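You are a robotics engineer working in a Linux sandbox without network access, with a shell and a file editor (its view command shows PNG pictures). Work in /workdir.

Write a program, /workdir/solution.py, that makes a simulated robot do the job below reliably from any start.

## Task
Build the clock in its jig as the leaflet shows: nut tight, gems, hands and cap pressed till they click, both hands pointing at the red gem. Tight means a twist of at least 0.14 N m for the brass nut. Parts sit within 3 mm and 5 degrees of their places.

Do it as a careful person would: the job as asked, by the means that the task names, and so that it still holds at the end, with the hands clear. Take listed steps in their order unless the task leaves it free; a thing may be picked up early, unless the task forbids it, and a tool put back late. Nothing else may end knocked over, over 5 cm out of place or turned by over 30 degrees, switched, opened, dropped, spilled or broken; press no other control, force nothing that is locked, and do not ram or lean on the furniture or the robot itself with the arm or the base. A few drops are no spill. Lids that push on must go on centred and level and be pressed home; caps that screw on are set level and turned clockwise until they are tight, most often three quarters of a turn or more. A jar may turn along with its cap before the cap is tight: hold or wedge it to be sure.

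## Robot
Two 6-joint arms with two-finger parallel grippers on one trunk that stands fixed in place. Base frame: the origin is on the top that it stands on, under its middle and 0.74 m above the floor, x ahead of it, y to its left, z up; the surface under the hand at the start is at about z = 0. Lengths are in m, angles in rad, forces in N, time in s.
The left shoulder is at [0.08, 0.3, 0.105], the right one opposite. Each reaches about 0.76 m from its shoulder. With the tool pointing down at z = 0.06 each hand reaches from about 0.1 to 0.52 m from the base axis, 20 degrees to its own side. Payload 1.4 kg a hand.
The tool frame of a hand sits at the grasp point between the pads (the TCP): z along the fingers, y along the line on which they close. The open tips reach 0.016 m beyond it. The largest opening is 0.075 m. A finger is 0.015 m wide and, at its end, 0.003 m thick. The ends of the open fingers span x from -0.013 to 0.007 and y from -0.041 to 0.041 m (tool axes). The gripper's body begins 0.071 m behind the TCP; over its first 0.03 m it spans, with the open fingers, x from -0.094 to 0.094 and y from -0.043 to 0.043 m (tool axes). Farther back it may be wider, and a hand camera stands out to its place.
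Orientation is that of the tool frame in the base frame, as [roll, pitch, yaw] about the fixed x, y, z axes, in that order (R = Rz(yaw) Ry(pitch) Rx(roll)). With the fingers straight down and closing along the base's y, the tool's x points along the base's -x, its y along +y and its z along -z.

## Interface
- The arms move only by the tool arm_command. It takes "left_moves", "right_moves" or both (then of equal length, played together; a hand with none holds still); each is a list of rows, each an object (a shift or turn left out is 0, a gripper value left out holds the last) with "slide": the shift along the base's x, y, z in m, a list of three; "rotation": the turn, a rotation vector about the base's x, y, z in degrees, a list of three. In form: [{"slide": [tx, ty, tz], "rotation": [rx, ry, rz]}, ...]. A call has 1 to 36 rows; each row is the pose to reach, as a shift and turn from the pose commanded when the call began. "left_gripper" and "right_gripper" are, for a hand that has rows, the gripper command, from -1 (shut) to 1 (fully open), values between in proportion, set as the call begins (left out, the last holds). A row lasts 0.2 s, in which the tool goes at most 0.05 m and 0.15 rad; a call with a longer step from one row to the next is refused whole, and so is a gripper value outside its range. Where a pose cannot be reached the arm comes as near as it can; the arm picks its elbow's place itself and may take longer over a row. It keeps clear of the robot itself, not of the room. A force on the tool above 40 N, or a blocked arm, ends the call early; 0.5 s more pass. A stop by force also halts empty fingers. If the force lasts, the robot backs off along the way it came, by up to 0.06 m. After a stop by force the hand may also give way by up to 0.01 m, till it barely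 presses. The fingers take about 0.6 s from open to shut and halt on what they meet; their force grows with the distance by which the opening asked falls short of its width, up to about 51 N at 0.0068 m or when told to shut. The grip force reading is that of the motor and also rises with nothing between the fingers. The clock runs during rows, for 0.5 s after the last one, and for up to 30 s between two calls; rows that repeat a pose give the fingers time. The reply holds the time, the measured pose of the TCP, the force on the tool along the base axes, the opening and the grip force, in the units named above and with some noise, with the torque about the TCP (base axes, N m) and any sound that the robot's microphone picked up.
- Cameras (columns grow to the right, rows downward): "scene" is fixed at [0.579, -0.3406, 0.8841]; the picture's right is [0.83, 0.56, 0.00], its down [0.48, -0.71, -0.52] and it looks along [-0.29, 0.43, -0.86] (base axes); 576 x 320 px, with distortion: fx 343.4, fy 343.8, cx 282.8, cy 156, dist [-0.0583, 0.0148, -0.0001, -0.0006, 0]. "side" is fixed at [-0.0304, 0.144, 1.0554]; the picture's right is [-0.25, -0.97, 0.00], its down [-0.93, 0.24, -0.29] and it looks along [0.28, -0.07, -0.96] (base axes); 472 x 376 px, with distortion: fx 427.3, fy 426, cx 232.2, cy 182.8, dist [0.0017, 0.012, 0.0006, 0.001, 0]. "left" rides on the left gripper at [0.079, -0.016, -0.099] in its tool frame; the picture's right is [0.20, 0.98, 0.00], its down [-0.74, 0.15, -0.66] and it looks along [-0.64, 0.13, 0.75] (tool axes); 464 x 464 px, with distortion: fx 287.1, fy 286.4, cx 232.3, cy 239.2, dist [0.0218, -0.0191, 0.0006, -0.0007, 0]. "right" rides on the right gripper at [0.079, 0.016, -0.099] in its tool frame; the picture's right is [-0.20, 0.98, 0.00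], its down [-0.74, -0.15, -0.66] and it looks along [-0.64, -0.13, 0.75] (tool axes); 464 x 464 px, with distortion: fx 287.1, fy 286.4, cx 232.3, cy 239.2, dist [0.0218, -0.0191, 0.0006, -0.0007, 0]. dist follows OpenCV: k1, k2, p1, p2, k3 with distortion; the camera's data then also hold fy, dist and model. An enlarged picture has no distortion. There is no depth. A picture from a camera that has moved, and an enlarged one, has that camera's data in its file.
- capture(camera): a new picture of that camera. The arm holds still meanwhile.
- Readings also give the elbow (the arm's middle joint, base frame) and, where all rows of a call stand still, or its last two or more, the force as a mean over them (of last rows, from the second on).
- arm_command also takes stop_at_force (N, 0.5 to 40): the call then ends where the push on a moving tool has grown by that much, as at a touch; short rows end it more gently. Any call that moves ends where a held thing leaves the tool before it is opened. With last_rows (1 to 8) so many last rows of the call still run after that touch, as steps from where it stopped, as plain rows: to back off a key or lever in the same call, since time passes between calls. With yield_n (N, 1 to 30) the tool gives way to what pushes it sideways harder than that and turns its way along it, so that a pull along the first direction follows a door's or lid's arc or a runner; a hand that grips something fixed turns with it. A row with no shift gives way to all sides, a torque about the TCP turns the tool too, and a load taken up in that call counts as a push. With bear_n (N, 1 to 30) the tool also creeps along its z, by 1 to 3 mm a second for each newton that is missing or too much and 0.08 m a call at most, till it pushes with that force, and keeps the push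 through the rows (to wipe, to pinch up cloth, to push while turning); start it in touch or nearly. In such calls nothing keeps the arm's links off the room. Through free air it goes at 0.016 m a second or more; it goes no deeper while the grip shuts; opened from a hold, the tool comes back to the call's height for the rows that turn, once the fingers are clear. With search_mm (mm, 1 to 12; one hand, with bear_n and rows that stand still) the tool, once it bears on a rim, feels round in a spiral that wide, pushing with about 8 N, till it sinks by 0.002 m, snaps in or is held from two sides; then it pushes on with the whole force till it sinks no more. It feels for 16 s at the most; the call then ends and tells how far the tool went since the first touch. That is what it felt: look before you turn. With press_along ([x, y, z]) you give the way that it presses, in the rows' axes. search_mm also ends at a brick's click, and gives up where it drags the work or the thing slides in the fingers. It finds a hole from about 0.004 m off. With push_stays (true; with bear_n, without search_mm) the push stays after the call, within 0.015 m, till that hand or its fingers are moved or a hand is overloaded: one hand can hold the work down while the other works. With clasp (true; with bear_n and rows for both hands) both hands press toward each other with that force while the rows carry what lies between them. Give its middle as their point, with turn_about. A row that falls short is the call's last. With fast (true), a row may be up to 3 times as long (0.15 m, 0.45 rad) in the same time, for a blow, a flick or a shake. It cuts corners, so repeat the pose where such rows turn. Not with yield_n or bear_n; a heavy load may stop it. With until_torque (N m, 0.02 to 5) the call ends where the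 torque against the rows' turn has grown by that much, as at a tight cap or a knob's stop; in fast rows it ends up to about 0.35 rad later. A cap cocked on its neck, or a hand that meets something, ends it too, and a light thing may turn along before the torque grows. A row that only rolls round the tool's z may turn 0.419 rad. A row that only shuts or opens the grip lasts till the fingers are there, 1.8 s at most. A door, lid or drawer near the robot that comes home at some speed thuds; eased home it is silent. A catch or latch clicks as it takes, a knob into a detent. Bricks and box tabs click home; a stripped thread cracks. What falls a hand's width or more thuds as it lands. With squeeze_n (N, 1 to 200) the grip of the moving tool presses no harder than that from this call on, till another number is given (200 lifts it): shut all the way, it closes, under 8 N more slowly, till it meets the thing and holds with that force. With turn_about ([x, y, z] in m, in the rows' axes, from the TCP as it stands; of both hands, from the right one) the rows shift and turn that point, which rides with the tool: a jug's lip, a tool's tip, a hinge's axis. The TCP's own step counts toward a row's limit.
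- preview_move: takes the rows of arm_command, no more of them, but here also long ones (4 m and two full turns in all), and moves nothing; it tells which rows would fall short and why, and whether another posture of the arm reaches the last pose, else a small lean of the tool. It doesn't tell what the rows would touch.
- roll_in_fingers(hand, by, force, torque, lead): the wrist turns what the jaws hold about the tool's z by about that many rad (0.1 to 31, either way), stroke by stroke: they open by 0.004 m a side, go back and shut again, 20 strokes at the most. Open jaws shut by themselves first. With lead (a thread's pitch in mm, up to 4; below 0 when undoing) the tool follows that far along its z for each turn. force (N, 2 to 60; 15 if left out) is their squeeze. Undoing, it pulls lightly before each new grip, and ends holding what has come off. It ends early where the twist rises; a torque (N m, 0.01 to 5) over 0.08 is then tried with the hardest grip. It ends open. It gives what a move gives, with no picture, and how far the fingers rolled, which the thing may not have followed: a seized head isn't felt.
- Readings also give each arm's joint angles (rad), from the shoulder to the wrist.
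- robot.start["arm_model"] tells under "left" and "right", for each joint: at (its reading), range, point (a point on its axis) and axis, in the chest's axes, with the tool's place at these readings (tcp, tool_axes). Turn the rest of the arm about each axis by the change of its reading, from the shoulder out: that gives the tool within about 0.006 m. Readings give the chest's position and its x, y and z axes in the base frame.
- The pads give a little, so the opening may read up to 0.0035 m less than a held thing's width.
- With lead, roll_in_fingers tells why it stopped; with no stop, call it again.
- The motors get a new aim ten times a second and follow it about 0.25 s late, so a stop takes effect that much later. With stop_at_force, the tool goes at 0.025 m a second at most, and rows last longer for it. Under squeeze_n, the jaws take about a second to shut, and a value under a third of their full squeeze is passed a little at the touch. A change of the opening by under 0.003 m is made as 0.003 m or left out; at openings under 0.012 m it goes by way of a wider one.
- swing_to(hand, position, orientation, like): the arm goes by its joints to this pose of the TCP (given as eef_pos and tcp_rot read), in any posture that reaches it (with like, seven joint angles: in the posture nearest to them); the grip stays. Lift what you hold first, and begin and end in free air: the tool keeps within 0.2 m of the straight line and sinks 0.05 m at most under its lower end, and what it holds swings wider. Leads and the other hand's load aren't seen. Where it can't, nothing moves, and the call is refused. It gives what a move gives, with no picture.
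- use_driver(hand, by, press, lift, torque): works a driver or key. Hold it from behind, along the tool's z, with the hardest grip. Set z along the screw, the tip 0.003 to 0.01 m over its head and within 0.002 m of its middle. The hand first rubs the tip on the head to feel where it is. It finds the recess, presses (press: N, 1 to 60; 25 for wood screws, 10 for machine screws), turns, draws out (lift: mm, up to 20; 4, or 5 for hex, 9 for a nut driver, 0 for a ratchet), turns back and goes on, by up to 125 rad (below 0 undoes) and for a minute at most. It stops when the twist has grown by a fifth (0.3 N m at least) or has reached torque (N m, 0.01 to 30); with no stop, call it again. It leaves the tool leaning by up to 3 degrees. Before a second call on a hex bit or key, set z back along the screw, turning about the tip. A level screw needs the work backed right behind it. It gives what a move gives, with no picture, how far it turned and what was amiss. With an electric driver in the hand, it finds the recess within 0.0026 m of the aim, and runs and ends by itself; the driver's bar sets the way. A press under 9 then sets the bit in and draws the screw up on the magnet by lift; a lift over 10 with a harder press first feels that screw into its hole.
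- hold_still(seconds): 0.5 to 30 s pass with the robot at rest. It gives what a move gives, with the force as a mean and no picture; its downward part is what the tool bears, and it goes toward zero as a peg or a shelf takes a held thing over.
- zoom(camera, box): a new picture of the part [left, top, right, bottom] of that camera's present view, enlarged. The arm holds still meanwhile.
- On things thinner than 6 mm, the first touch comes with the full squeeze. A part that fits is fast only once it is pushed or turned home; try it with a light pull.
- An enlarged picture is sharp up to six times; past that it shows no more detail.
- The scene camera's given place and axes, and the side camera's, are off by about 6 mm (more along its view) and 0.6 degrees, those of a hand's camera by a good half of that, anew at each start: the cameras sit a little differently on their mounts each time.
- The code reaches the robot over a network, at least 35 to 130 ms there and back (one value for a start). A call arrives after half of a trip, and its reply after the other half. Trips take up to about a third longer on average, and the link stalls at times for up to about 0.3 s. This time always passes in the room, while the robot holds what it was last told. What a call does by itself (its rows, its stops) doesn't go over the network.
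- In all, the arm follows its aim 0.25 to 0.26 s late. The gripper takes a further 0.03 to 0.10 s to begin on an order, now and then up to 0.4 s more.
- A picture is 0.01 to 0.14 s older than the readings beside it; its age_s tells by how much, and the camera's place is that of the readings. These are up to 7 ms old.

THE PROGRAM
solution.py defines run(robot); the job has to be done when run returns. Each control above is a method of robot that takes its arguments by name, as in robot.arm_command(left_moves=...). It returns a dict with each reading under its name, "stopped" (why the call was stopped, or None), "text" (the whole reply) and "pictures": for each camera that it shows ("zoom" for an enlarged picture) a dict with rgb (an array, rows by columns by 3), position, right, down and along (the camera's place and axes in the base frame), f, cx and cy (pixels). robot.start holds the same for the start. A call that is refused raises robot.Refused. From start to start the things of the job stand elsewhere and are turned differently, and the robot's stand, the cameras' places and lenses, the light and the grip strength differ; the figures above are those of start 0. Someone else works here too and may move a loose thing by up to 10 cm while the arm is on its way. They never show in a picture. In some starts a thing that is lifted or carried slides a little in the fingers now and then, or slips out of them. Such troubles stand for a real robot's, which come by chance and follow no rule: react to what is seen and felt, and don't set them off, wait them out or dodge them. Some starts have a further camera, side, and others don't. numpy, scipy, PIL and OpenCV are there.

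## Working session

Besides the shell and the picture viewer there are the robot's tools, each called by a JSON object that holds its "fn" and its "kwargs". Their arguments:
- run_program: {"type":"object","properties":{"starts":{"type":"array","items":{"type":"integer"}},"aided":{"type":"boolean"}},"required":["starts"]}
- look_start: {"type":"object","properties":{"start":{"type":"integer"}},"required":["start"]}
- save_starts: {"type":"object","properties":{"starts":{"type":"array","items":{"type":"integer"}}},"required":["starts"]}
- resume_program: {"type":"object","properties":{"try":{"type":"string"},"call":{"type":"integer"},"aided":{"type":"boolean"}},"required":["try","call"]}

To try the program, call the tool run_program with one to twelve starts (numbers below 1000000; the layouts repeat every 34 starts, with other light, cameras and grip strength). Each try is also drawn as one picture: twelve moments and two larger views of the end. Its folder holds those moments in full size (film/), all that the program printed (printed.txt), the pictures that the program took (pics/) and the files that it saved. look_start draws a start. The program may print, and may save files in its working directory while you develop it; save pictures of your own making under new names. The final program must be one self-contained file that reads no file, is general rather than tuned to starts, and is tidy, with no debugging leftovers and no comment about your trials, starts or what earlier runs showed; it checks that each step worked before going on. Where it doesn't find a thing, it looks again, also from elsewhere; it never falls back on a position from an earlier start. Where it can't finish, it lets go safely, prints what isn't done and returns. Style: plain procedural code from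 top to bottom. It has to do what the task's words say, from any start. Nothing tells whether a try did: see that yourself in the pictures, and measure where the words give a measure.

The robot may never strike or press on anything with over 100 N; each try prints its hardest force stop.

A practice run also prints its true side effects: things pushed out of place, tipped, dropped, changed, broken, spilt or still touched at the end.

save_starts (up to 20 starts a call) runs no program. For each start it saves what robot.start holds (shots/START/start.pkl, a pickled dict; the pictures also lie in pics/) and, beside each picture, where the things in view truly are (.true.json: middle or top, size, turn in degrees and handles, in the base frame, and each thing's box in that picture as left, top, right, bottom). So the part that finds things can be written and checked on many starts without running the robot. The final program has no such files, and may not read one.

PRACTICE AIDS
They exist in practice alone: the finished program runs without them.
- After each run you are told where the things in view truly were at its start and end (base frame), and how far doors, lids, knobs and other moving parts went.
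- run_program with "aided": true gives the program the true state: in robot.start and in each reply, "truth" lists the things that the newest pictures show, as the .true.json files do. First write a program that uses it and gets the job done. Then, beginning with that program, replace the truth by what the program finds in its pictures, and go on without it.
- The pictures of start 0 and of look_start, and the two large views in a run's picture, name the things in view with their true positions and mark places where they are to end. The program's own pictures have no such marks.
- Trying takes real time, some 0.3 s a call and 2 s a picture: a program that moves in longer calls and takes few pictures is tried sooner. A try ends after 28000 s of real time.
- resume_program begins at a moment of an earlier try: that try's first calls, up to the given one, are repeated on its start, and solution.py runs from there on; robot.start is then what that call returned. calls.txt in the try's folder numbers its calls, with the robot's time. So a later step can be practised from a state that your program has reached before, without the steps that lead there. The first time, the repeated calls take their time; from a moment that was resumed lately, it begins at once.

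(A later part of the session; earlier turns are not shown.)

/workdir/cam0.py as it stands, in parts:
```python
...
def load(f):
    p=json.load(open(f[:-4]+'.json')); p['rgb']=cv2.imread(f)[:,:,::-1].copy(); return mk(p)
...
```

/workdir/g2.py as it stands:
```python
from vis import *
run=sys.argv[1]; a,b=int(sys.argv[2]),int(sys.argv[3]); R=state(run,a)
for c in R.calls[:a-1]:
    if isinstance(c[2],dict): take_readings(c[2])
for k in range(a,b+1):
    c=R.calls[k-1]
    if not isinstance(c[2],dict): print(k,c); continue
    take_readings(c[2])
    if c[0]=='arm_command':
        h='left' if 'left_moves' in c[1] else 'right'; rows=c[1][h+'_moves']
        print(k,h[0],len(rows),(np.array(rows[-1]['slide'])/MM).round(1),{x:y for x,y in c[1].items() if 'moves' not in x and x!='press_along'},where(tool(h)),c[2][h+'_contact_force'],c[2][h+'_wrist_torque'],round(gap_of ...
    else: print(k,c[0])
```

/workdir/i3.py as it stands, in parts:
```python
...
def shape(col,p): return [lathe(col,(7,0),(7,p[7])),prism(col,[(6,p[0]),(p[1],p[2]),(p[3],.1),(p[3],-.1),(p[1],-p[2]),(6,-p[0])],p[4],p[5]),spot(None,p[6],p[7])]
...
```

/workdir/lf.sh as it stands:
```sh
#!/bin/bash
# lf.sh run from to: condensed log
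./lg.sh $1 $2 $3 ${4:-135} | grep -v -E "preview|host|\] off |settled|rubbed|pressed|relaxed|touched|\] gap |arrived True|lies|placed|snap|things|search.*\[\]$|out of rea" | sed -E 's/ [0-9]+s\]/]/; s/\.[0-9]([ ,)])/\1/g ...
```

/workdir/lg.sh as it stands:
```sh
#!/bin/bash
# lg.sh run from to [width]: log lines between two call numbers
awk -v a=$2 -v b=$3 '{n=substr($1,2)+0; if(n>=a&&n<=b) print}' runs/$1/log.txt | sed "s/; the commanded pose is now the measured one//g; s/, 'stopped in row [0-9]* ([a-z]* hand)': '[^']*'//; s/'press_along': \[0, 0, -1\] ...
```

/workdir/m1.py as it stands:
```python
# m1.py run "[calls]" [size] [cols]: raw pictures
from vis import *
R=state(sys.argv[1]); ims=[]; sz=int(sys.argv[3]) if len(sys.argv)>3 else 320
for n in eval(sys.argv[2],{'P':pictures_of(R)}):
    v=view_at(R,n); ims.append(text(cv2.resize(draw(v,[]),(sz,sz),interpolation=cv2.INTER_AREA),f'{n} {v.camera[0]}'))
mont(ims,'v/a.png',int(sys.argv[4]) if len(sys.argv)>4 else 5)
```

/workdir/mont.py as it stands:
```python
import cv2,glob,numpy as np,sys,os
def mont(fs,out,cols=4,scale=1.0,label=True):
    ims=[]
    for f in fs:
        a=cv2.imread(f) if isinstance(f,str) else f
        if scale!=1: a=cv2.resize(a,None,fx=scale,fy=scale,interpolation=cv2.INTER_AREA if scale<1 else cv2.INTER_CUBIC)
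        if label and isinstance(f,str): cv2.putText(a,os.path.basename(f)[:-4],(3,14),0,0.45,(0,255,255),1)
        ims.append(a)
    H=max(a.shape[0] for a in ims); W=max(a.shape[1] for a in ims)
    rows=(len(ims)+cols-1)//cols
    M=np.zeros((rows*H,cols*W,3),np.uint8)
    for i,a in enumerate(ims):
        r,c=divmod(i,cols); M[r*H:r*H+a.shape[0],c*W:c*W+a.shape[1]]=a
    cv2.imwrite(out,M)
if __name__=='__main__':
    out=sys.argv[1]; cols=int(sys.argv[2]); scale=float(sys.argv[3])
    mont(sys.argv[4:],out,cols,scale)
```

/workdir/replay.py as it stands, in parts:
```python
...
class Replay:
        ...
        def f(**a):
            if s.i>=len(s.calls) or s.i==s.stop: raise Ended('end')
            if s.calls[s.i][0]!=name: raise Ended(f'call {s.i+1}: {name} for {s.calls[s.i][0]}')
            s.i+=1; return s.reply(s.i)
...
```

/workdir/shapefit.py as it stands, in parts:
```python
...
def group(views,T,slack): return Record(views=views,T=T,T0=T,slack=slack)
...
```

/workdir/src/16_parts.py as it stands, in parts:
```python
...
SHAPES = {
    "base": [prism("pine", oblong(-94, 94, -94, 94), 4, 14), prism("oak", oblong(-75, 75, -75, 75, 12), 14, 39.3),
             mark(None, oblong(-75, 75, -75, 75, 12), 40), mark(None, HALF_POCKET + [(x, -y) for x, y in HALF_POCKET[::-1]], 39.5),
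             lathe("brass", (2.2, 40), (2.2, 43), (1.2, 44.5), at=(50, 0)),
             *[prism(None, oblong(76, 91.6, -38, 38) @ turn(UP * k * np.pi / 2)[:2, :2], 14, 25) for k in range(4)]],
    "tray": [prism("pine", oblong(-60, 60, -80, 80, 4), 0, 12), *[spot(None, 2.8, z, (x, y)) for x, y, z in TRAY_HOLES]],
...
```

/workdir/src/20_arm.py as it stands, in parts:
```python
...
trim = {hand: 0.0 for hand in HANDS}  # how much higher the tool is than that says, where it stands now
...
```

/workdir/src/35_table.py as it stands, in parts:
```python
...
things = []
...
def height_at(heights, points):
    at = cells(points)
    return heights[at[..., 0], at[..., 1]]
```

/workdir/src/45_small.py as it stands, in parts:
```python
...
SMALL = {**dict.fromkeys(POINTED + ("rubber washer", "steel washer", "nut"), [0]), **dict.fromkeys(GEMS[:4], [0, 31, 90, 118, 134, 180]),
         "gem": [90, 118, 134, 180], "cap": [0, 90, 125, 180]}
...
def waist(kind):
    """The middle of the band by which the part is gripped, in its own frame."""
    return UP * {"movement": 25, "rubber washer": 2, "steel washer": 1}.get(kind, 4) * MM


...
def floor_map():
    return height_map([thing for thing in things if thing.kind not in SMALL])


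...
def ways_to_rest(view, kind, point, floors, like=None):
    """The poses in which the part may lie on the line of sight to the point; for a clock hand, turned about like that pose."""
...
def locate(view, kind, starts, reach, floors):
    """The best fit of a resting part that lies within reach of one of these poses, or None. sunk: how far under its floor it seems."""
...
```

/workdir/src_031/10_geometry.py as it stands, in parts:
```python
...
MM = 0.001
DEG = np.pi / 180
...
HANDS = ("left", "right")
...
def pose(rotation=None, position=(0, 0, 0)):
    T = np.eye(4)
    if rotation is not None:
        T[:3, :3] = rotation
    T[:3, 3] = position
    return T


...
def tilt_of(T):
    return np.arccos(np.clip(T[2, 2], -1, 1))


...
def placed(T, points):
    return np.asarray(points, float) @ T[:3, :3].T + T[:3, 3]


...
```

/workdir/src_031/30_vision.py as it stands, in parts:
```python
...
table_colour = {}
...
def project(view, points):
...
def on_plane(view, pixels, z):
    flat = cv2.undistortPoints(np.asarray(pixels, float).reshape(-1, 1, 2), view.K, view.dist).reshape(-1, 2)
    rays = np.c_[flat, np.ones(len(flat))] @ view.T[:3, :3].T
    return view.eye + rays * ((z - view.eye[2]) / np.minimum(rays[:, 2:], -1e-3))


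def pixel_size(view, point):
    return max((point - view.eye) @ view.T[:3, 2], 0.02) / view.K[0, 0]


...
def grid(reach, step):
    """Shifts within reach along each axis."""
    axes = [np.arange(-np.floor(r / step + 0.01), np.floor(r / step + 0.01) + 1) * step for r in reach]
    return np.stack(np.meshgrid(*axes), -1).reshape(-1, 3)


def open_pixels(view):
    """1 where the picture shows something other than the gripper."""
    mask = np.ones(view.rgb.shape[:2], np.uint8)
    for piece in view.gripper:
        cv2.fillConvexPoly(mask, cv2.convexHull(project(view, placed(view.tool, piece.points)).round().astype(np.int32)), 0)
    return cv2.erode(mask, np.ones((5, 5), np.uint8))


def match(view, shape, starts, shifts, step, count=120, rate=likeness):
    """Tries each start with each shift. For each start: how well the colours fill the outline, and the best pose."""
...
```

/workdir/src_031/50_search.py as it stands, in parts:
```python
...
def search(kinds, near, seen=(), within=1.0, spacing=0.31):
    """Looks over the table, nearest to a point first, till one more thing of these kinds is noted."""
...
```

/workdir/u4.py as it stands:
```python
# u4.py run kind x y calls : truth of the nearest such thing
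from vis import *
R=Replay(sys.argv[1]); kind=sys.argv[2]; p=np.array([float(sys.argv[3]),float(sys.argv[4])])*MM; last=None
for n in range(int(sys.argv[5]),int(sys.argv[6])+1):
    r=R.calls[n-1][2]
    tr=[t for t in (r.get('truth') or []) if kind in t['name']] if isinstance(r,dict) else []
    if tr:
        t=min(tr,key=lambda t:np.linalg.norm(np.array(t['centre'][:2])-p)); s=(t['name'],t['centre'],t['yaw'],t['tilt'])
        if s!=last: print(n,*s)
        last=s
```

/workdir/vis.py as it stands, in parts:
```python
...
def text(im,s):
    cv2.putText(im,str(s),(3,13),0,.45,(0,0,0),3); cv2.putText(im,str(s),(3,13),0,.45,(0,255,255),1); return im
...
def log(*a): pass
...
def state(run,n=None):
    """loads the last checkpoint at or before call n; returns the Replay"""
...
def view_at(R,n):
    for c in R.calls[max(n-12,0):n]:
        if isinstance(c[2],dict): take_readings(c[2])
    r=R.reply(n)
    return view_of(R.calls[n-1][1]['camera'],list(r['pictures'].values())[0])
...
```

View /workdir/v/b.png

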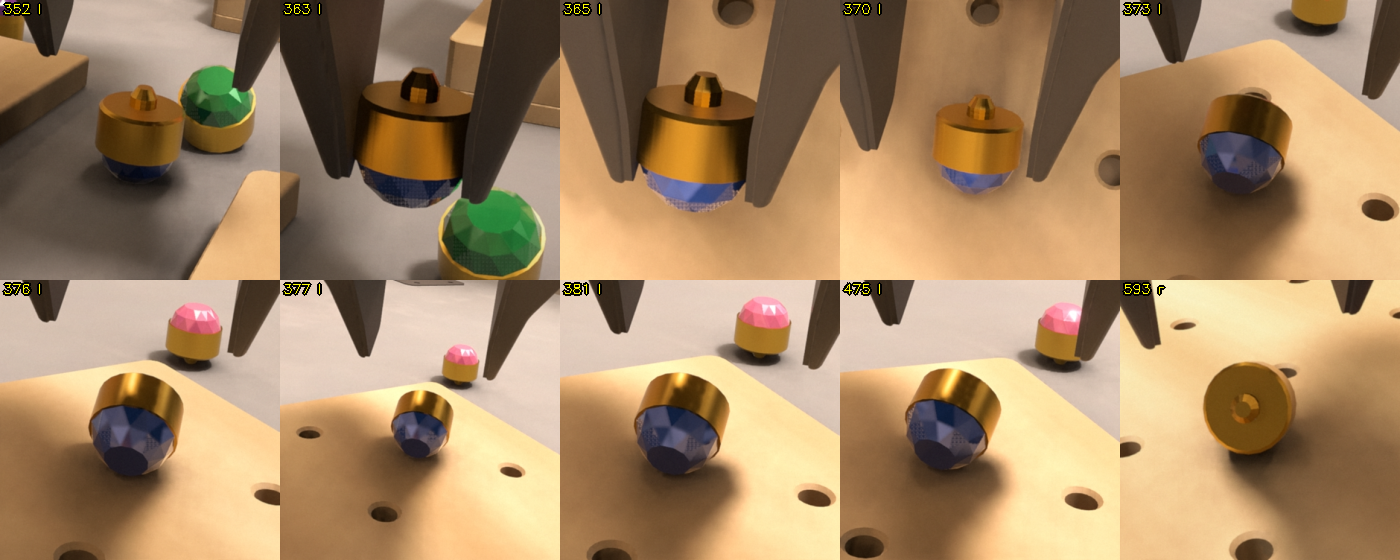

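```bash
cd /workdir && python3 m1.py 033_start17 "[577,581,582,592,774,775,797,947]" 280 4; cp v/a.png v/b.png;  ./lf.sh 033_start25 640 1185 | grep -v -E "in hand|arrived" | head -80
```

```text
[644] inspect right green gem (258 -139 8 y-95 t92) q 0 s 0.88 moved [-0,0,0.2] sunk -0.1
[654] lay (260 21 29 y-106 t141) (262 26 16 y73 t30)
[655]   > arm_command {} {'stopped': 'stopped in row 10 (right hand): the held thing left the tool'}
[655] TROUBLE green gem stopped in row 10 (right hand): the held thing left the tool
[659] search ['green gem','gem'] [280,-55,12.0] 1 [('green gem','(377 -82 10 y-26 t117)')]
[661] search ['green gem','gem'] [320,-15,12.0] 1 [('green gem','(377 -82 10 y-26 t117)')]
[663] search ['green gem','gem'] [240,-95,0.0] 1 [('green gem','(377 -82 10 y-26 t117)'),('gem','(257 -176 13.2
[663] plan green gem (377 -82 10 y-26 t117) right (368 -77 21 y153 t152) lean -90 direct False rough False 
[666] inspect right green gem (378 -83 9 y-17 t118) q 0.59 s 0.73 moved [1,-1,-1.4] sunk 1.38
[675] lay (263 28 34 y133 t175) (265 25 20 y50 t89)
[680] laid r[0,0,0.1] s[-0,0,-2.0] (265 26 18 y73 t88) [0,-0,3.0]
[683] inspect right green gem (265 25 19 y66 t89) q 0.56 s 0.59 moved [-0,-0,1.0] sunk 1.09
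[683] RESULT green gem (265 25 20 y66 t89) None
[683] plan green gem (265 25 20 y66 t89) left (256 34 30 y133 t140) lean -50 direct False rough False 2.33 
[689] inspect failed green gem None
[690] inspect failed green gem None
[692] search ['green gem','gem'] [280,24,12.0] 1 [('gem','(257 -176 13 y-175 t180)'),('green gem','(265 27 20.0
[692] plan green gem (265 27 20 y131 t89) left (256 35 29 y134 t140) lean -50 direct False rough False 2 
[695] inspect failed green gem None
[696] inspect failed green gem None
[698] search ['green gem','gem'] [280,24,12.0] 1 [('gem','(257 -176 13 y-175 t180)')]
[700] search ['green gem','gem'] [240,64,12.0] 1 [('gem','(257 -176 13 y-175 t180)')]
[703] search ['green gem','gem'] [320,-55,12.0] 1 [('gem','(257 -176 13 y-175 t180)')]
[705] search ['green gem','gem'] [360,-15,0.0] 1 [('gem','(257 -176 13 y-175 t180)')]
[709] search ['green gem','gem'] [160,64,0.0] 1 [('gem','(257 -176 13 y-175 t180)')]
[711] search ['green gem','gem'] [240,144,14.0] 1 [('gem','(257 -176 13 y-175 t180)')]
[711] plan gem (257 -176 13 y-175 t180) right (251 -172 19 y-38 t145) lean 145 direct False rough False 4.6
[717] inspect failed gem None
[718] inspect failed gem None
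[720] search ['gem','gem'] [240,-175,0.0] 1 [('gem','(252 -176 12 y135 t134)')]
[720] plan gem (252 -176 12 y135 t134) right (251 -174 20 y-44 t159) lean -155 direct False rough False 4.7
[723] inspect right gem (257 -176 13 y179 t178) q 0.74 s 0.63 moved [2,1,0.4] sunk -0.41
[724] plan gem (257 -176 13 y179 t178) right (251 -172 19 y-34 t144) lean 145 direct False rough False 4.55
[726] inspect failed gem None
[727] inspect failed gem None
[811]   > arm_command {} {'right hand out of re': ": the arm would meet the robot's body; short by 0.013 m and 0.087 rad)"}
[831] search ['green gem','gem'] [200,184,0.0] 1 [('green gem','(266 21 22 y-46 t118)')]
[831] plan green gem (266 21 22 y-46 t118) left (259 30 31 y133 t142) lean -80 direct False rough False 3.4
[833] inspect failed green gem None
[834] inspect failed green gem None
[836] search ['green gem','gem'] [280,24,12.0] 1 [('green gem','(265 26 20 y146 t90)'),('gem','(256 -172 8 y-
[836] plan green gem (265 26 20 y146 t90) left (256 35 29 y133 t140) lean -50 direct False rough False 2 
[839] inspect failed green gem None
[840] inspect failed green gem None
[842] search ['green gem','gem'] [280,24,12.0] 1 [('gem','(256 -172 8 y-43 t90)')]
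[844] search ['green gem','gem'] [240,64,12.0] 1 [('gem','(256 -172 8 y-43 t90)')]
[847] search ['green gem','gem'] [320,-55,12.0] 1 [('gem','(256 -172 8 y-43 t90)')]
[849] search ['green gem','gem'] [360,-15,0.0] 1 [('gem','(256 -172 8 y-43 t90)')]
[853] search ['green gem','gem'] [160,64,0.0] 1 [('gem','(256 -172 8 y-43 t90)')]
[855] search ['green gem','gem'] [240,144,14.0] 1 [('gem','(256 -172 8 y-43 t90)')]
[855] plan gem (256 -172 8 y-43 t90) right (255 -172 19 y-76 t160) lean -110 direct False rough False 3.79 
[859] inspect right gem (255 -177 13 y176 t179) q 0.74 s 0.72 moved [-1,-0,1.5] sunk -0.25
[860] plan gem (255 -177 13 y176 t179) right (255 -170 19 y-86 t149) lean 150 direct False rough False 4.56
[862] inspect failed gem None
[863] inspect failed gem None
[865] search ['gem','gem'] [240,-175,0.0] 1 [('gem','(253 -176 12 y138 t134)')]
[865] plan gem (253 -176 12 y138 t134) right (251 -175 20 y-41 t159) lean -155 direct False rough False 4.7
[868] inspect right gem (257 -176 13 y178 t178) q 0.76 s 0.92 moved [2,2,0.4] sunk -0.48
[869] plan gem (257 -176 13 y178 t178) right (251 -171 19 y-41 t143) lean 145 direct False rough False 4.53
[871] inspect failed gem None
[872] inspect failed gem None
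[951]   > arm_command {} {'right hand out of re': ": the arm would meet the robot's body; short by 0.011 m and 0.087 rad)"}
[970] search ['green gem','gem'] [200,184,0.0] 1 [('green gem','(266 23 22 y-47 t117)')]
[970] plan green gem (266 23 22 y-47 t117) left (258 31 31 y132 t142) lean -80 direct False rough False 3.4
[972] inspect failed green gem None
[973] inspect failed green gem None
[975] search ['green gem','gem'] [280,24,12.0] 1 [('green gem','(264 27 20 y130 t89)'),('gem','(256 -172 8 y-
[975] TROUBLE green gem the green gem could not be gripped
[975] plan green gem (264 27 20 y130 t89) left (256 35 29 y134 t140) lean -50 direct False rough False 2 
[978] inspect failed green gem None
[979] inspect failed green gem None
[981] search ['green gem','gem'] [280,24,12.0] 1 [('gem','(256 -172 8 y-85 t90)')]
[983] search ['green gem','gem'] [240,64,12.0] 1 [('gem','(256 -172 8 y-85 t90)')]
[986] search ['green gem','gem'] [320,-55,12.0] 1 [('gem','(256 -172 8 y-85 t90)')]
[989] search ['green gem','gem'] [160,64,0.0] 1 [('gem','(256 -172 8 y-85 t90)')]
[991] search ['green gem','gem'] [240,144,14.0] 1 [('gem','(256 -172 8 y-85 t90)')]
[991] plan gem (256 -172 8 y-85 t90) right (256 -171 19 y-80 t160) lean -110 direct False rough False 3.79 
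[995] inspect right gem (256 -177 13 y170 t177) q 0.78 s 0.89 moved [-0,-1,1.3] sunk 0.06
[1003] lay (264 25 33 y-61 t156) (264 25 22 y-159 t118)
[1008] TROUBLE green gem something is in the way of the right hand
```

View /workdir/v/b.png

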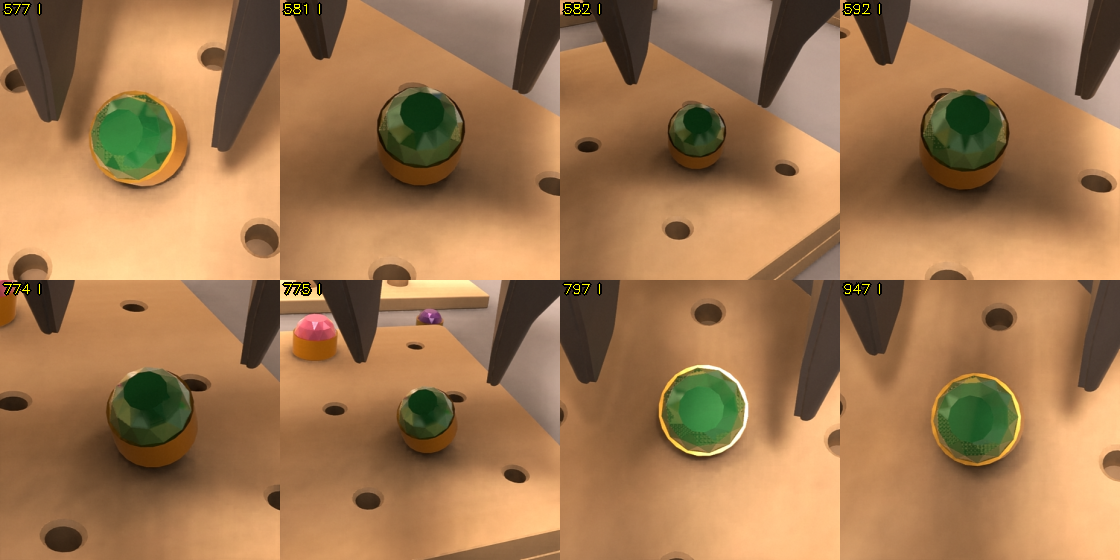

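```bash
cd /workdir && grep -E "left the tool|slipped out" runs/0{29,30,31,33}_start*/log.txt | grep TROUBLE | sed 's/runs.//; s/.log.txt//' | cut -c1-125; ./lf.sh 033_start30 525 560; python3 g2.py 033_start30 533 546 | cut -c1-210; python3 u4.py 033_start30 pink 200 100 520 600
```

```text
029_start0:[155 358s] TROUBLE nut stopped in row 4 (right hand): the held thing left the tool; the commanded pose is now the 
029_start1:[364 1347s] TROUBLE blue gem stopped in row 6 (left hand): the held thing left the tool; the commanded pose is now
029_start19:[270 961s] TROUBLE red gem stopped in row 9 (right hand): the held thing left the tool; the commanded pose is now
031_start1:[307 1144s] TROUBLE blue gem stopped in row 8 (right hand): the held thing left the tool; the commanded pose is no
033_start16:[56 313s] TROUBLE movement stopped in row 12 (left hand): the held thing left the tool; the commanded pose is now
033_start25:[655 2303s] TROUBLE green gem stopped in row 10 (right hand): the held thing left the tool; the commanded pose is
033_start30:[543 1988s] TROUBLE pink gem stopped in row 5 (left hand): the held thing left the tool; the commanded pose is no
[525] plan pink gem (116 -4 4 y106 t31) left (113 4 19 y106 t149) lean 0 direct True rough False 0.22 gap 3
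[528] inspect left pink gem (117 -6 4 y114 t30) q 0 s 0.58 moved [1,-2,0.8] sunk -0.77
[530] plan pink gem (117 -6 4 y114 t30) left (112 1 19 y121 t149) lean 0 direct True rough False -0.03 gap 
[532] inspect left pink gem (116 -6 4 y119 t30) q 0.54 s 0.51 moved [-0,0,0.2] sunk -0.14
[542] in hand pink gem q 0.51 s -0.09 r[-3,-0,0.0] s[0,0,-1.1] [0,0,12.8]
[543]   > arm_command {} {'stopped': 'stopped in row 5 (left hand): the held thing left the tool'}
[543] TROUBLE pink gem stopped in row 5 (left hand): the held thing left the tool
533 capture
534 preview_move
535 l 4 [ -1.6   2.4 -11.1] {} (111.0 4.9 30.9 y122.3 t149.9) [0.1, 1.6, 0.8] [0.04, 0.0, -0.01] 31.4  
536 l 3 [ 0.8 -3.7  1.2] {} (112.1 1.9 31.5 y122.6 t149.5) [0.4, 2.3, -0.4] [0.03, 0.02, -0.04] 31.4  
537 l 4 [ -0.4  -0.8 -11.3] {} (111.8 -0.4 22.3 y123.0 t148.9) [0.4, 1.6, 1.8] [0.07, 0.05, -0.02] 31.4  
538 l 3 [ 0.   1.6 -2.2] {} (110.4 0.6 19.5 y122.7 t148.9) [0.4, -0.7, 1.9] [0.02, 0.01, -0.02] 31.4  
539 l 3 [0. 0. 0.] {'squeeze_n': 7, 'left_gripper': -1.0} (110.9 0.5 18.7 y122.7 t149.0) [0.0, 3.1, 0.7] [-0.04, 0.02, 0.0] 15.7  
540 l 3 [0. 0. 0.] {'squeeze_n': 200, 'left_gripper': -1.0} (110.7 0.3 18.7 y122.7 t148.7) [-0.9, -1.0, 2.9] [0.05, 0.06, -0.02] 15.0  
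541 l 4 [ 0.2  0.  21.8] {} (109.9 -0.4 39.5 y122.7 t148.3) [0.2, -0.2, -1.1] [-0.02, 0.04, -0.03] 14.7  
542 zoom
543 l 21 [262.6 161.9  34.6] {} (155.9 -6.4 81.1 y131.2 t146.5) [-0.3, -1.2, 0.6] [0.0, -0.04, 0.05] 0.0  stopped in row 5 (left hand): the held thing left the tool; 
544 l 3 [0. 0. 0.] {'squeeze_n': 200, 'left_gripper': -0.33333333333333326} (155.6 -6.6 81.1 y131.2 t146.5) [-0.7, 0.4, 0.2] [-0.03, 0.02, 0.0] 25.0  
545 l 5 [ 0.3  0.1 29.9] {} (157.1 -5.8 110.5 y131.6 t146.4) [-0.5, -1.1, 0.3] [-0.04, -0.03, 0.03] 25.0  
546 l 36 [-100.2  609.3   65.6] {} (61.0 616.0 178.2 y-89.4 t168.2) [-0.4, -1.4, -0.3] [0.01, 0.03, 0.04] 25.0  
520 pink gem [0.116, -0.001, 0.008] 113.0 31
539 pink gem [0.114, -0.002, 0.008] 109.0 31
540 pink gem [0.115, -0.002, 0.008] 109.0 31
541 pink gem [0.115, -0.003, 0.028] 109.0 31
543 pink gem [0.109, 0.2, 0.009] 90.0 0
```

```bash
cd /workdir && cat > w1.py <<'EOF'
# dataset of close-ups of gems and caps
from vis import *
import re,vis
out=[]
for d in sorted(glob.glob('runs/029_start*')+glob.glob('runs/03[0-9]_start*')):
    run=d[5:]
    if not os.path.exists(d+'/log.txt') if (os:=__import__('os')) else 0: continue
    R=None; last=None
    cps=sorted(int(f.split('_')[-1][:-4]) for f in glob.glob(d+'/state_*.pkl'))
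    for l in open(d+'/log.txt'):
        m=re.match(r'\[(\d+) \d+s\] inspect (failed |left |right )(\w* ?gem|cap)(.*)',l)
        if not m: continue
        n=int(m.group(1)); cp=max([c for c in cps if c<=n],default=None)
        if cp is None: continue
        if cp!=last: R=state(run,n); last=cp; big=[(t.kind,t.T.copy()) for t in things if t.kind not in SMALL]
        if R.calls[n-1][0]!='zoom' or n-1 not in R.pic: continue
        for h in HANDS: trim[h]=0
        v=view_at(R,n); mm=re.search(r'\((\S+) (\S+) (\S+) y(\S+) t(\S+)\) q (\S+)',m.group(4))
        tr=[t for t in R.calls[n-1][2].get('truth') or [] if 'gem' in t['name'] or 'cap' in t['name']]
        out.append(dict(run=run,n=n,kind=m.group(3),failed=m.group(2)=='failed ',logged=mm and [float(x) for x in mm.groups()],big=big,truth=tr,cast=table_colour[v.camera].copy(),
                        view={**vars(v),'raw':v.raw.astype(np.uint8),'rgb':None}))
pickle.dump(out,open('close.pkl','wb')); print(len(out),sum(o['failed'] for o in out))
EOF
python3 w1.py; ls -la close.pkl
```

```text
1485 306
-rw-r--r-- 1 agent agent 966890687 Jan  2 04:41 close.pkl
```

```bash
cd /workdir && cat > w2.py <<'EOF'
from vis import *
import collections
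D=pickle.load(open('close.pkl','rb')); keep=[]; seen=[]
for o in D:
    small=cv2.resize(o['view']['raw'],(16,16),interpolation=cv2.INTER_AREA).astype(float)
    lay=int(o['run'].split('start')[1])%34
    if any(np.abs(small-s).mean()<(7 if o['failed'] else 11) for s in seen): continue
    seen.append(small); keep.append(o)
print(len(keep),sum(o['failed'] for o in keep),collections.Counter(o['run'][:3] for o in keep))
pickle.dump(keep,open('close.pkl','wb'))
F=[(i,o) for i,o in enumerate(keep) if o['failed']]
mont([text(cv2.resize(o['view']['raw'][::-1,::-1,::-1],(130,130),interpolation=cv2.INTER_AREA),f"{i} {o['kind'][:3]}") for i,o in F][:120],'v/a.png',12)
EOF
python3 w2.py
```

```text
1242 296 Counter({'032': 760, '033': 267, '029': 116, '031': 95, '030': 4})
```

View /workdir/v/a.png

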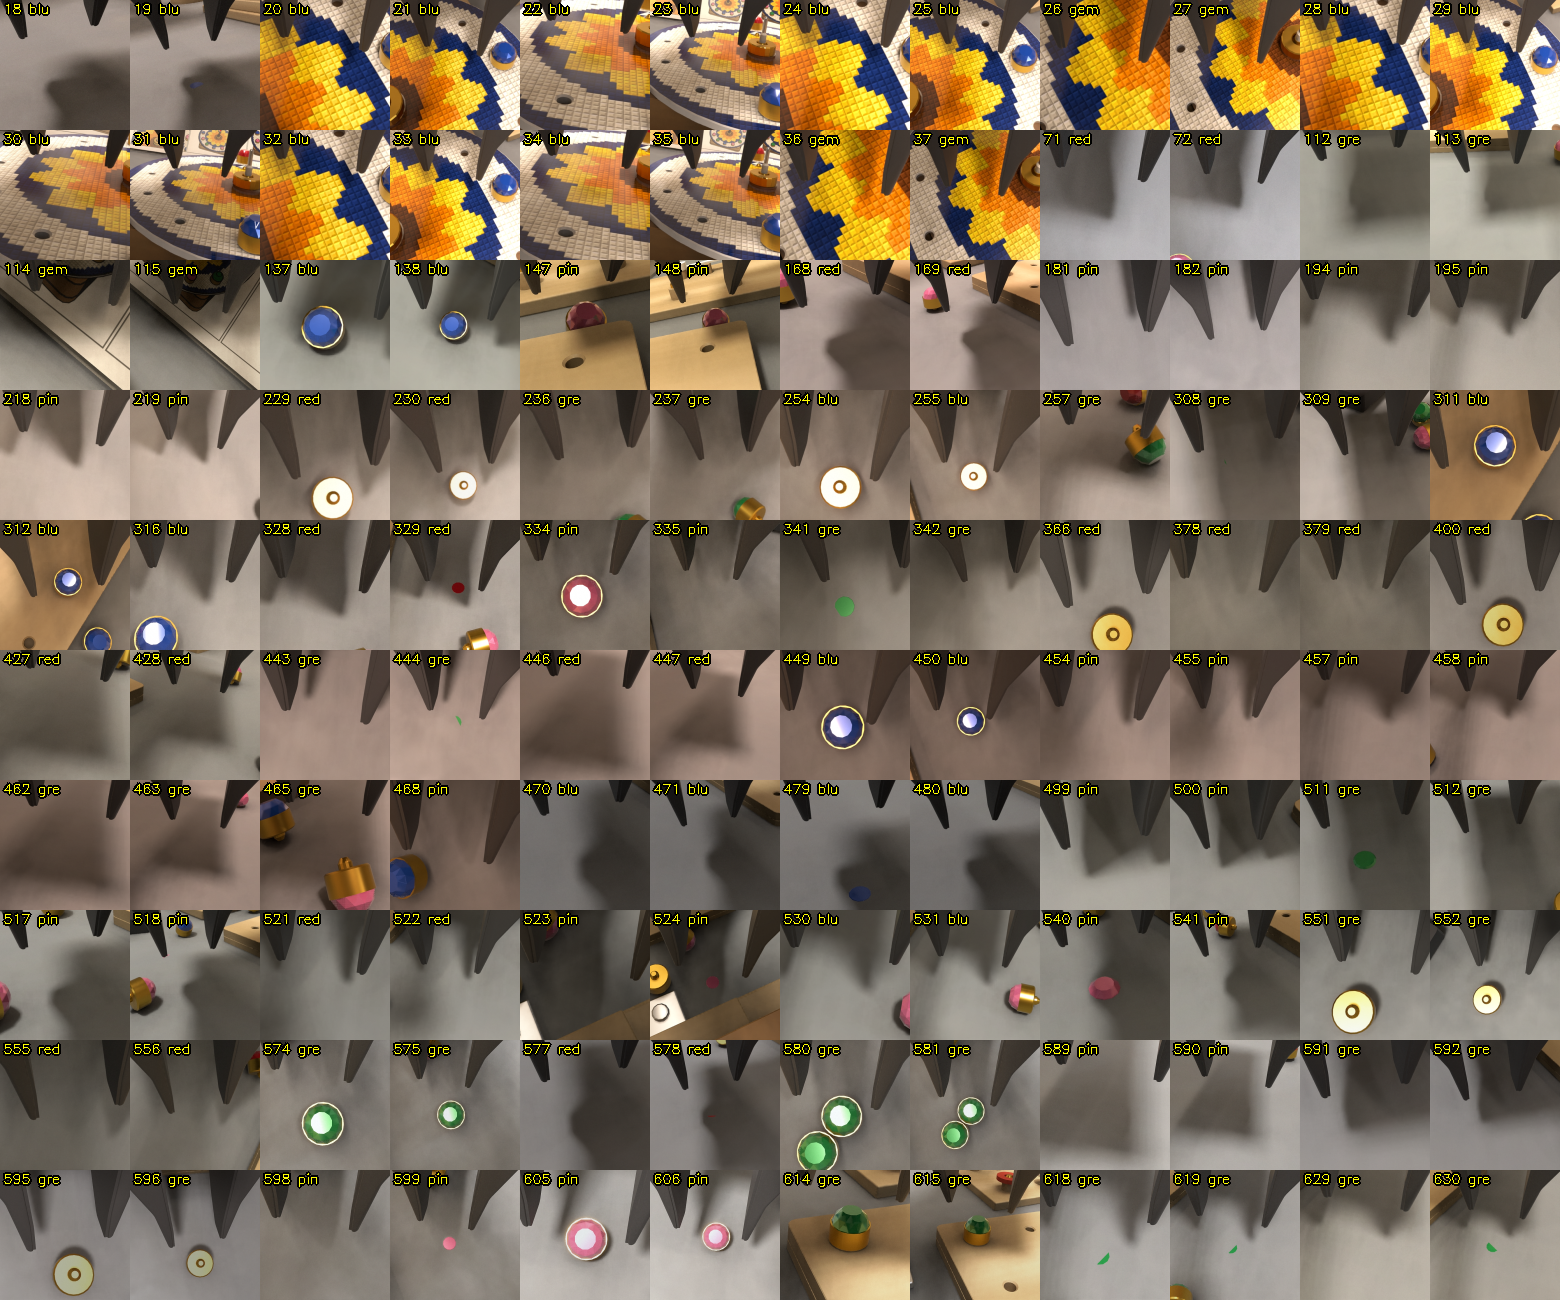

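```bash
cd /workdir && cat > w3.py <<'EOF'
# w3.py out [which]: runs the close-up locator over the dataset
from vis import *
import vis,os,multiprocessing as mp
cv2.setNumThreads(1)
def load(i):
    o=pickle.load(open(f'cl/{i}.pkl','rb')); v=Record(**o['view']); v.raw=v.raw.astype(np.float32); v.rgb=v.raw/o['cast']
    things[:]=[Record(kind=k,T=T,fixed=False) for k,T in o['big']]; floors=floor_map()
    c=np.array(v.rgb.shape[1::-1])/2.; z=0.006
    for _ in range(3):
        p=on_plane(v,c,z)[0]; z=np.median(height_at(floors,p+grid([.005,.005,0],.005)))+0.005
    if o['logged']: z=o['logged'][2]*MM+0.004*np.cos(o['logged'][4]*DEG)
    p=on_plane(v,c,z)[0]; reach=0.013 if c[0]*pixel_size(v,p)<0.034 else 0.026
    return o,v,floors,p,reach
def one(i):
    o,v,floors,p,reach=load(i); t=time.time(); f=RUN(v,o['kind'],p,reach,floors)
    return i,f,time.time()-t
def RUN(v,kind,p,reach,floors): return vis.examine(v,kind,pose(None,p-waist(kind)),reach,floors)
if __name__=='__main__':
    N=len(glob.glob('cl/*.pkl')); ids=eval(sys.argv[2]) if len(sys.argv)>2 else range(N)
    with mp.Pool(2) as P: res=P.map(one,list(ids),8)
    pickle.dump(res,open(sys.argv[1],'wb')); print(len(res),sum(f is None for _,f,_ in res),'none; mean time',np.mean([t for *_,t in res]))
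EOF
python3 - <<'EOF'
import pickle,os
D=pickle.load(open('close.pkl','rb')); os.makedirs('cl',exist_ok=True)
for i,o in enumerate(D): pickle.dump(o,open(f'cl/{i}.pkl','wb'))
pickle.dump([{k:v for k,v in o.items() if k!='view'} for o in D],open('meta.pkl','wb'))
EOF
rm close.pkl; cat > w4.py <<'EOF'
# colour statistics of domes, bands and backgrounds from logged successes
from w3 import *
M=pickle.load(open('meta.pkl','rb')); S={}
for i,m in enumerate(M):
    if m['failed'] or m['kind']=='gem' or m['logged'][5]<0.5 or (m['run'][:3]=='032' and i%2): continue
    o,v,floors,p,reach=load(i); kind=m['kind']
    f=locate(v,kind,ways_to_rest(v,kind,p,floors),reach,floors)
    if not f: continue
    T=f.T; dr=np.zeros(v.rgb.shape[:2],np.uint8); above=(v.eye-T[:3,3])@T[:3,2]>0
    for piece in SHAPES[kind] if above else SHAPES[kind][::-1]:
        cv2.fillConvexPoly(dr,cv2.convexHull(project(v,placed(T,piece.points)).astype(np.int32)),1 if piece.colour=='brass' else 2)
    op=open_pixels(v)>0; k=np.ones((9,9),np.uint8); fl='pine' if T[2,3]>0.0115 and (tilt_of(T)<1 or T[2,3]>0.016) else 'table'
    for name,mask in (('brass',cv2.erode((dr==1).astype(np.uint8),k)),(kind,cv2.erode((dr==2).astype(np.uint8),k)),('bg',cv2.dilate((dr>0).astype(np.uint8),np.ones((61,61),np.uint8))-cv2.dilate((dr>0).astype(np.uint8),k))):
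        px=v.rgb[(mask>0)&op]
        if len(px)>200: S.setdefault((name,fl),[]).append((i,px[np.random.choice(len(px),200)]))
pickle.dump(S,open('stats.pkl','wb'))
EOF
time python3 w4.py; cat > w5.py <<'EOF'
from vis import *
S=pickle.load(open('stats.pkl','rb'))
for key in sorted(S):
    px=np.array([p for _,p in S[key]],np.float32); h,s,v=np.moveaxis(cv2.cvtColor(px,cv2.COLOR_RGB2HSV),-1,0)
    if key[0] in('red gem','pink gem','brass','bg'): h=(h+180)%360-180
    P=lambda a,q=(3,15,50,85,97):np.percentile(a,q)
    print('%-10s %-5s n=%3d'%(*key,len(px)),'h',P(h).round(),'s',P(s).round(2),'v',P(v).round(2),'| medians h',P(np.median(h,1),(0,3,97,100)).round(),'s',P(np.median(s,1),(0,3,97,100)).round(2))
EOF
python3 w5.py
```

```text
bg         pine  n=124 h [31. 33. 35. 37. 41.] s [0.27 0.34 0.4  0.46 0.5 ] v [0.47 0.63 0.95 1.3  1.43] | medians h [32. 33. 37. 38.] s [0.3  0.32 0.46 0.48]
bg         table n=469 h [-152.  -35.   33.   45.  118.] s [0.   0.01 0.06 0.15 0.43] v [0.26 0.41 0.65 0.95 1.15] | medians h [-147. -109.   40.   45.] s [0.01 0.01 0.41 0.46]
blue gem   pine  n= 32 h [220. 222. 227. 234. 258.] s [0.18 0.37 0.58 0.81 0.86] v [0.36 0.48 0.68 1.03 1.19] | medians h [223. 224. 230. 230.] s [0.42 0.42 0.74 0.74]
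blue gem   table n=106 h [220. 222. 225. 229. 239.] s [0.28 0.47 0.65 0.8  0.86] v [0.33 0.47 0.76 1.05 1.27] | medians h [223. 223. 229. 232.] s [0.3  0.47 0.74 0.75]
brass      pine  n=124 h [33. 34. 36. 37. 40.] s [0.63 0.73 0.82 0.89 0.94] v [0.46 0.63 0.99 1.18 1.28] | medians h [32. 34. 39. 40.] s [0.67 0.72 0.92 0.94]
brass      table n=444 h [34. 37. 40. 42. 44.] s [0.38 0.54 0.72 0.82 0.9 ] v [0.31 0.43 0.68 0.85 1.2 ] | medians h [33. 35. 42. 43.] s [0.35 0.48 0.86 0.92]
cap        pine  n=  4 h [  8. 283. 290. 324. 343.] s [0.27 0.33 0.42 0.56 0.64] v [0.32 0.41 0.57 1.02 1.11] | medians h [288. 288. 297. 297.] s [0.36 0.37 0.45 0.45]
cap        table n=  5 h [273. 275. 280. 297. 318.] s [0.28 0.35 0.49 0.6  0.63] v [0.41 0.53 0.73 0.91 1.  ] | medians h [275. 276. 286. 287.] s [0.43 0.44 0.55 0.56]
green gem  pine  n= 30 h [ 86. 107. 130. 137. 138.] s [0.36 0.45 0.58 0.74 0.79] v [0.37 0.52 0.74 0.93 1.01] | medians h [108. 109. 135. 136.] s [0.46 0.48 0.67 0.68]
green gem  table n=151 h [100. 118. 132. 136. 138.] s [0.3  0.43 0.57 0.73 0.79] v [0.29 0.41 0.67 0.91 1.04] | medians h [113. 119. 136. 137.] s [0.42 0.44 0.66 0.7 ]
pink gem   pine  n= 36 h [-27. -23. -18.  -9.   0.] s [0.38 0.44 0.49 0.53 0.56] v [0.68 0.94 1.27 1.41 1.58] | medians h [-26. -24.  -9.  -7.] s [0.41 0.45 0.52 0.54]
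pink gem   table n=107 h [-26. -23. -18. -11.  -4.] s [0.34 0.43 0.49 0.54 0.58] v [0.5  0.66 1.01 1.37 1.52] | medians h [-26. -24. -11.  -7.] s [0.36 0.45 0.53 0.54]
red gem    pine  n= 19 h [-4. -3.  1.  7. 12.] s [0.58 0.67 0.76 0.88 0.93] v [0.48 0.57 0.97 1.2  1.33] | medians h [-2. -2.  5.  5.] s [0.65 0.69 0.89 0.89]
red gem    table n= 60 h [-4. -3. -1.  3.  8.] s [0.49 0.63 0.75 0.86 0.92] v [0.48 0.64 0.95 1.16 1.28] | medians h [-3. -3.  3.  4.] s [0.63 0.65 0.81 0.81]
real	4m49.072s
user	4m43.348s
sys	0m0.574s
```

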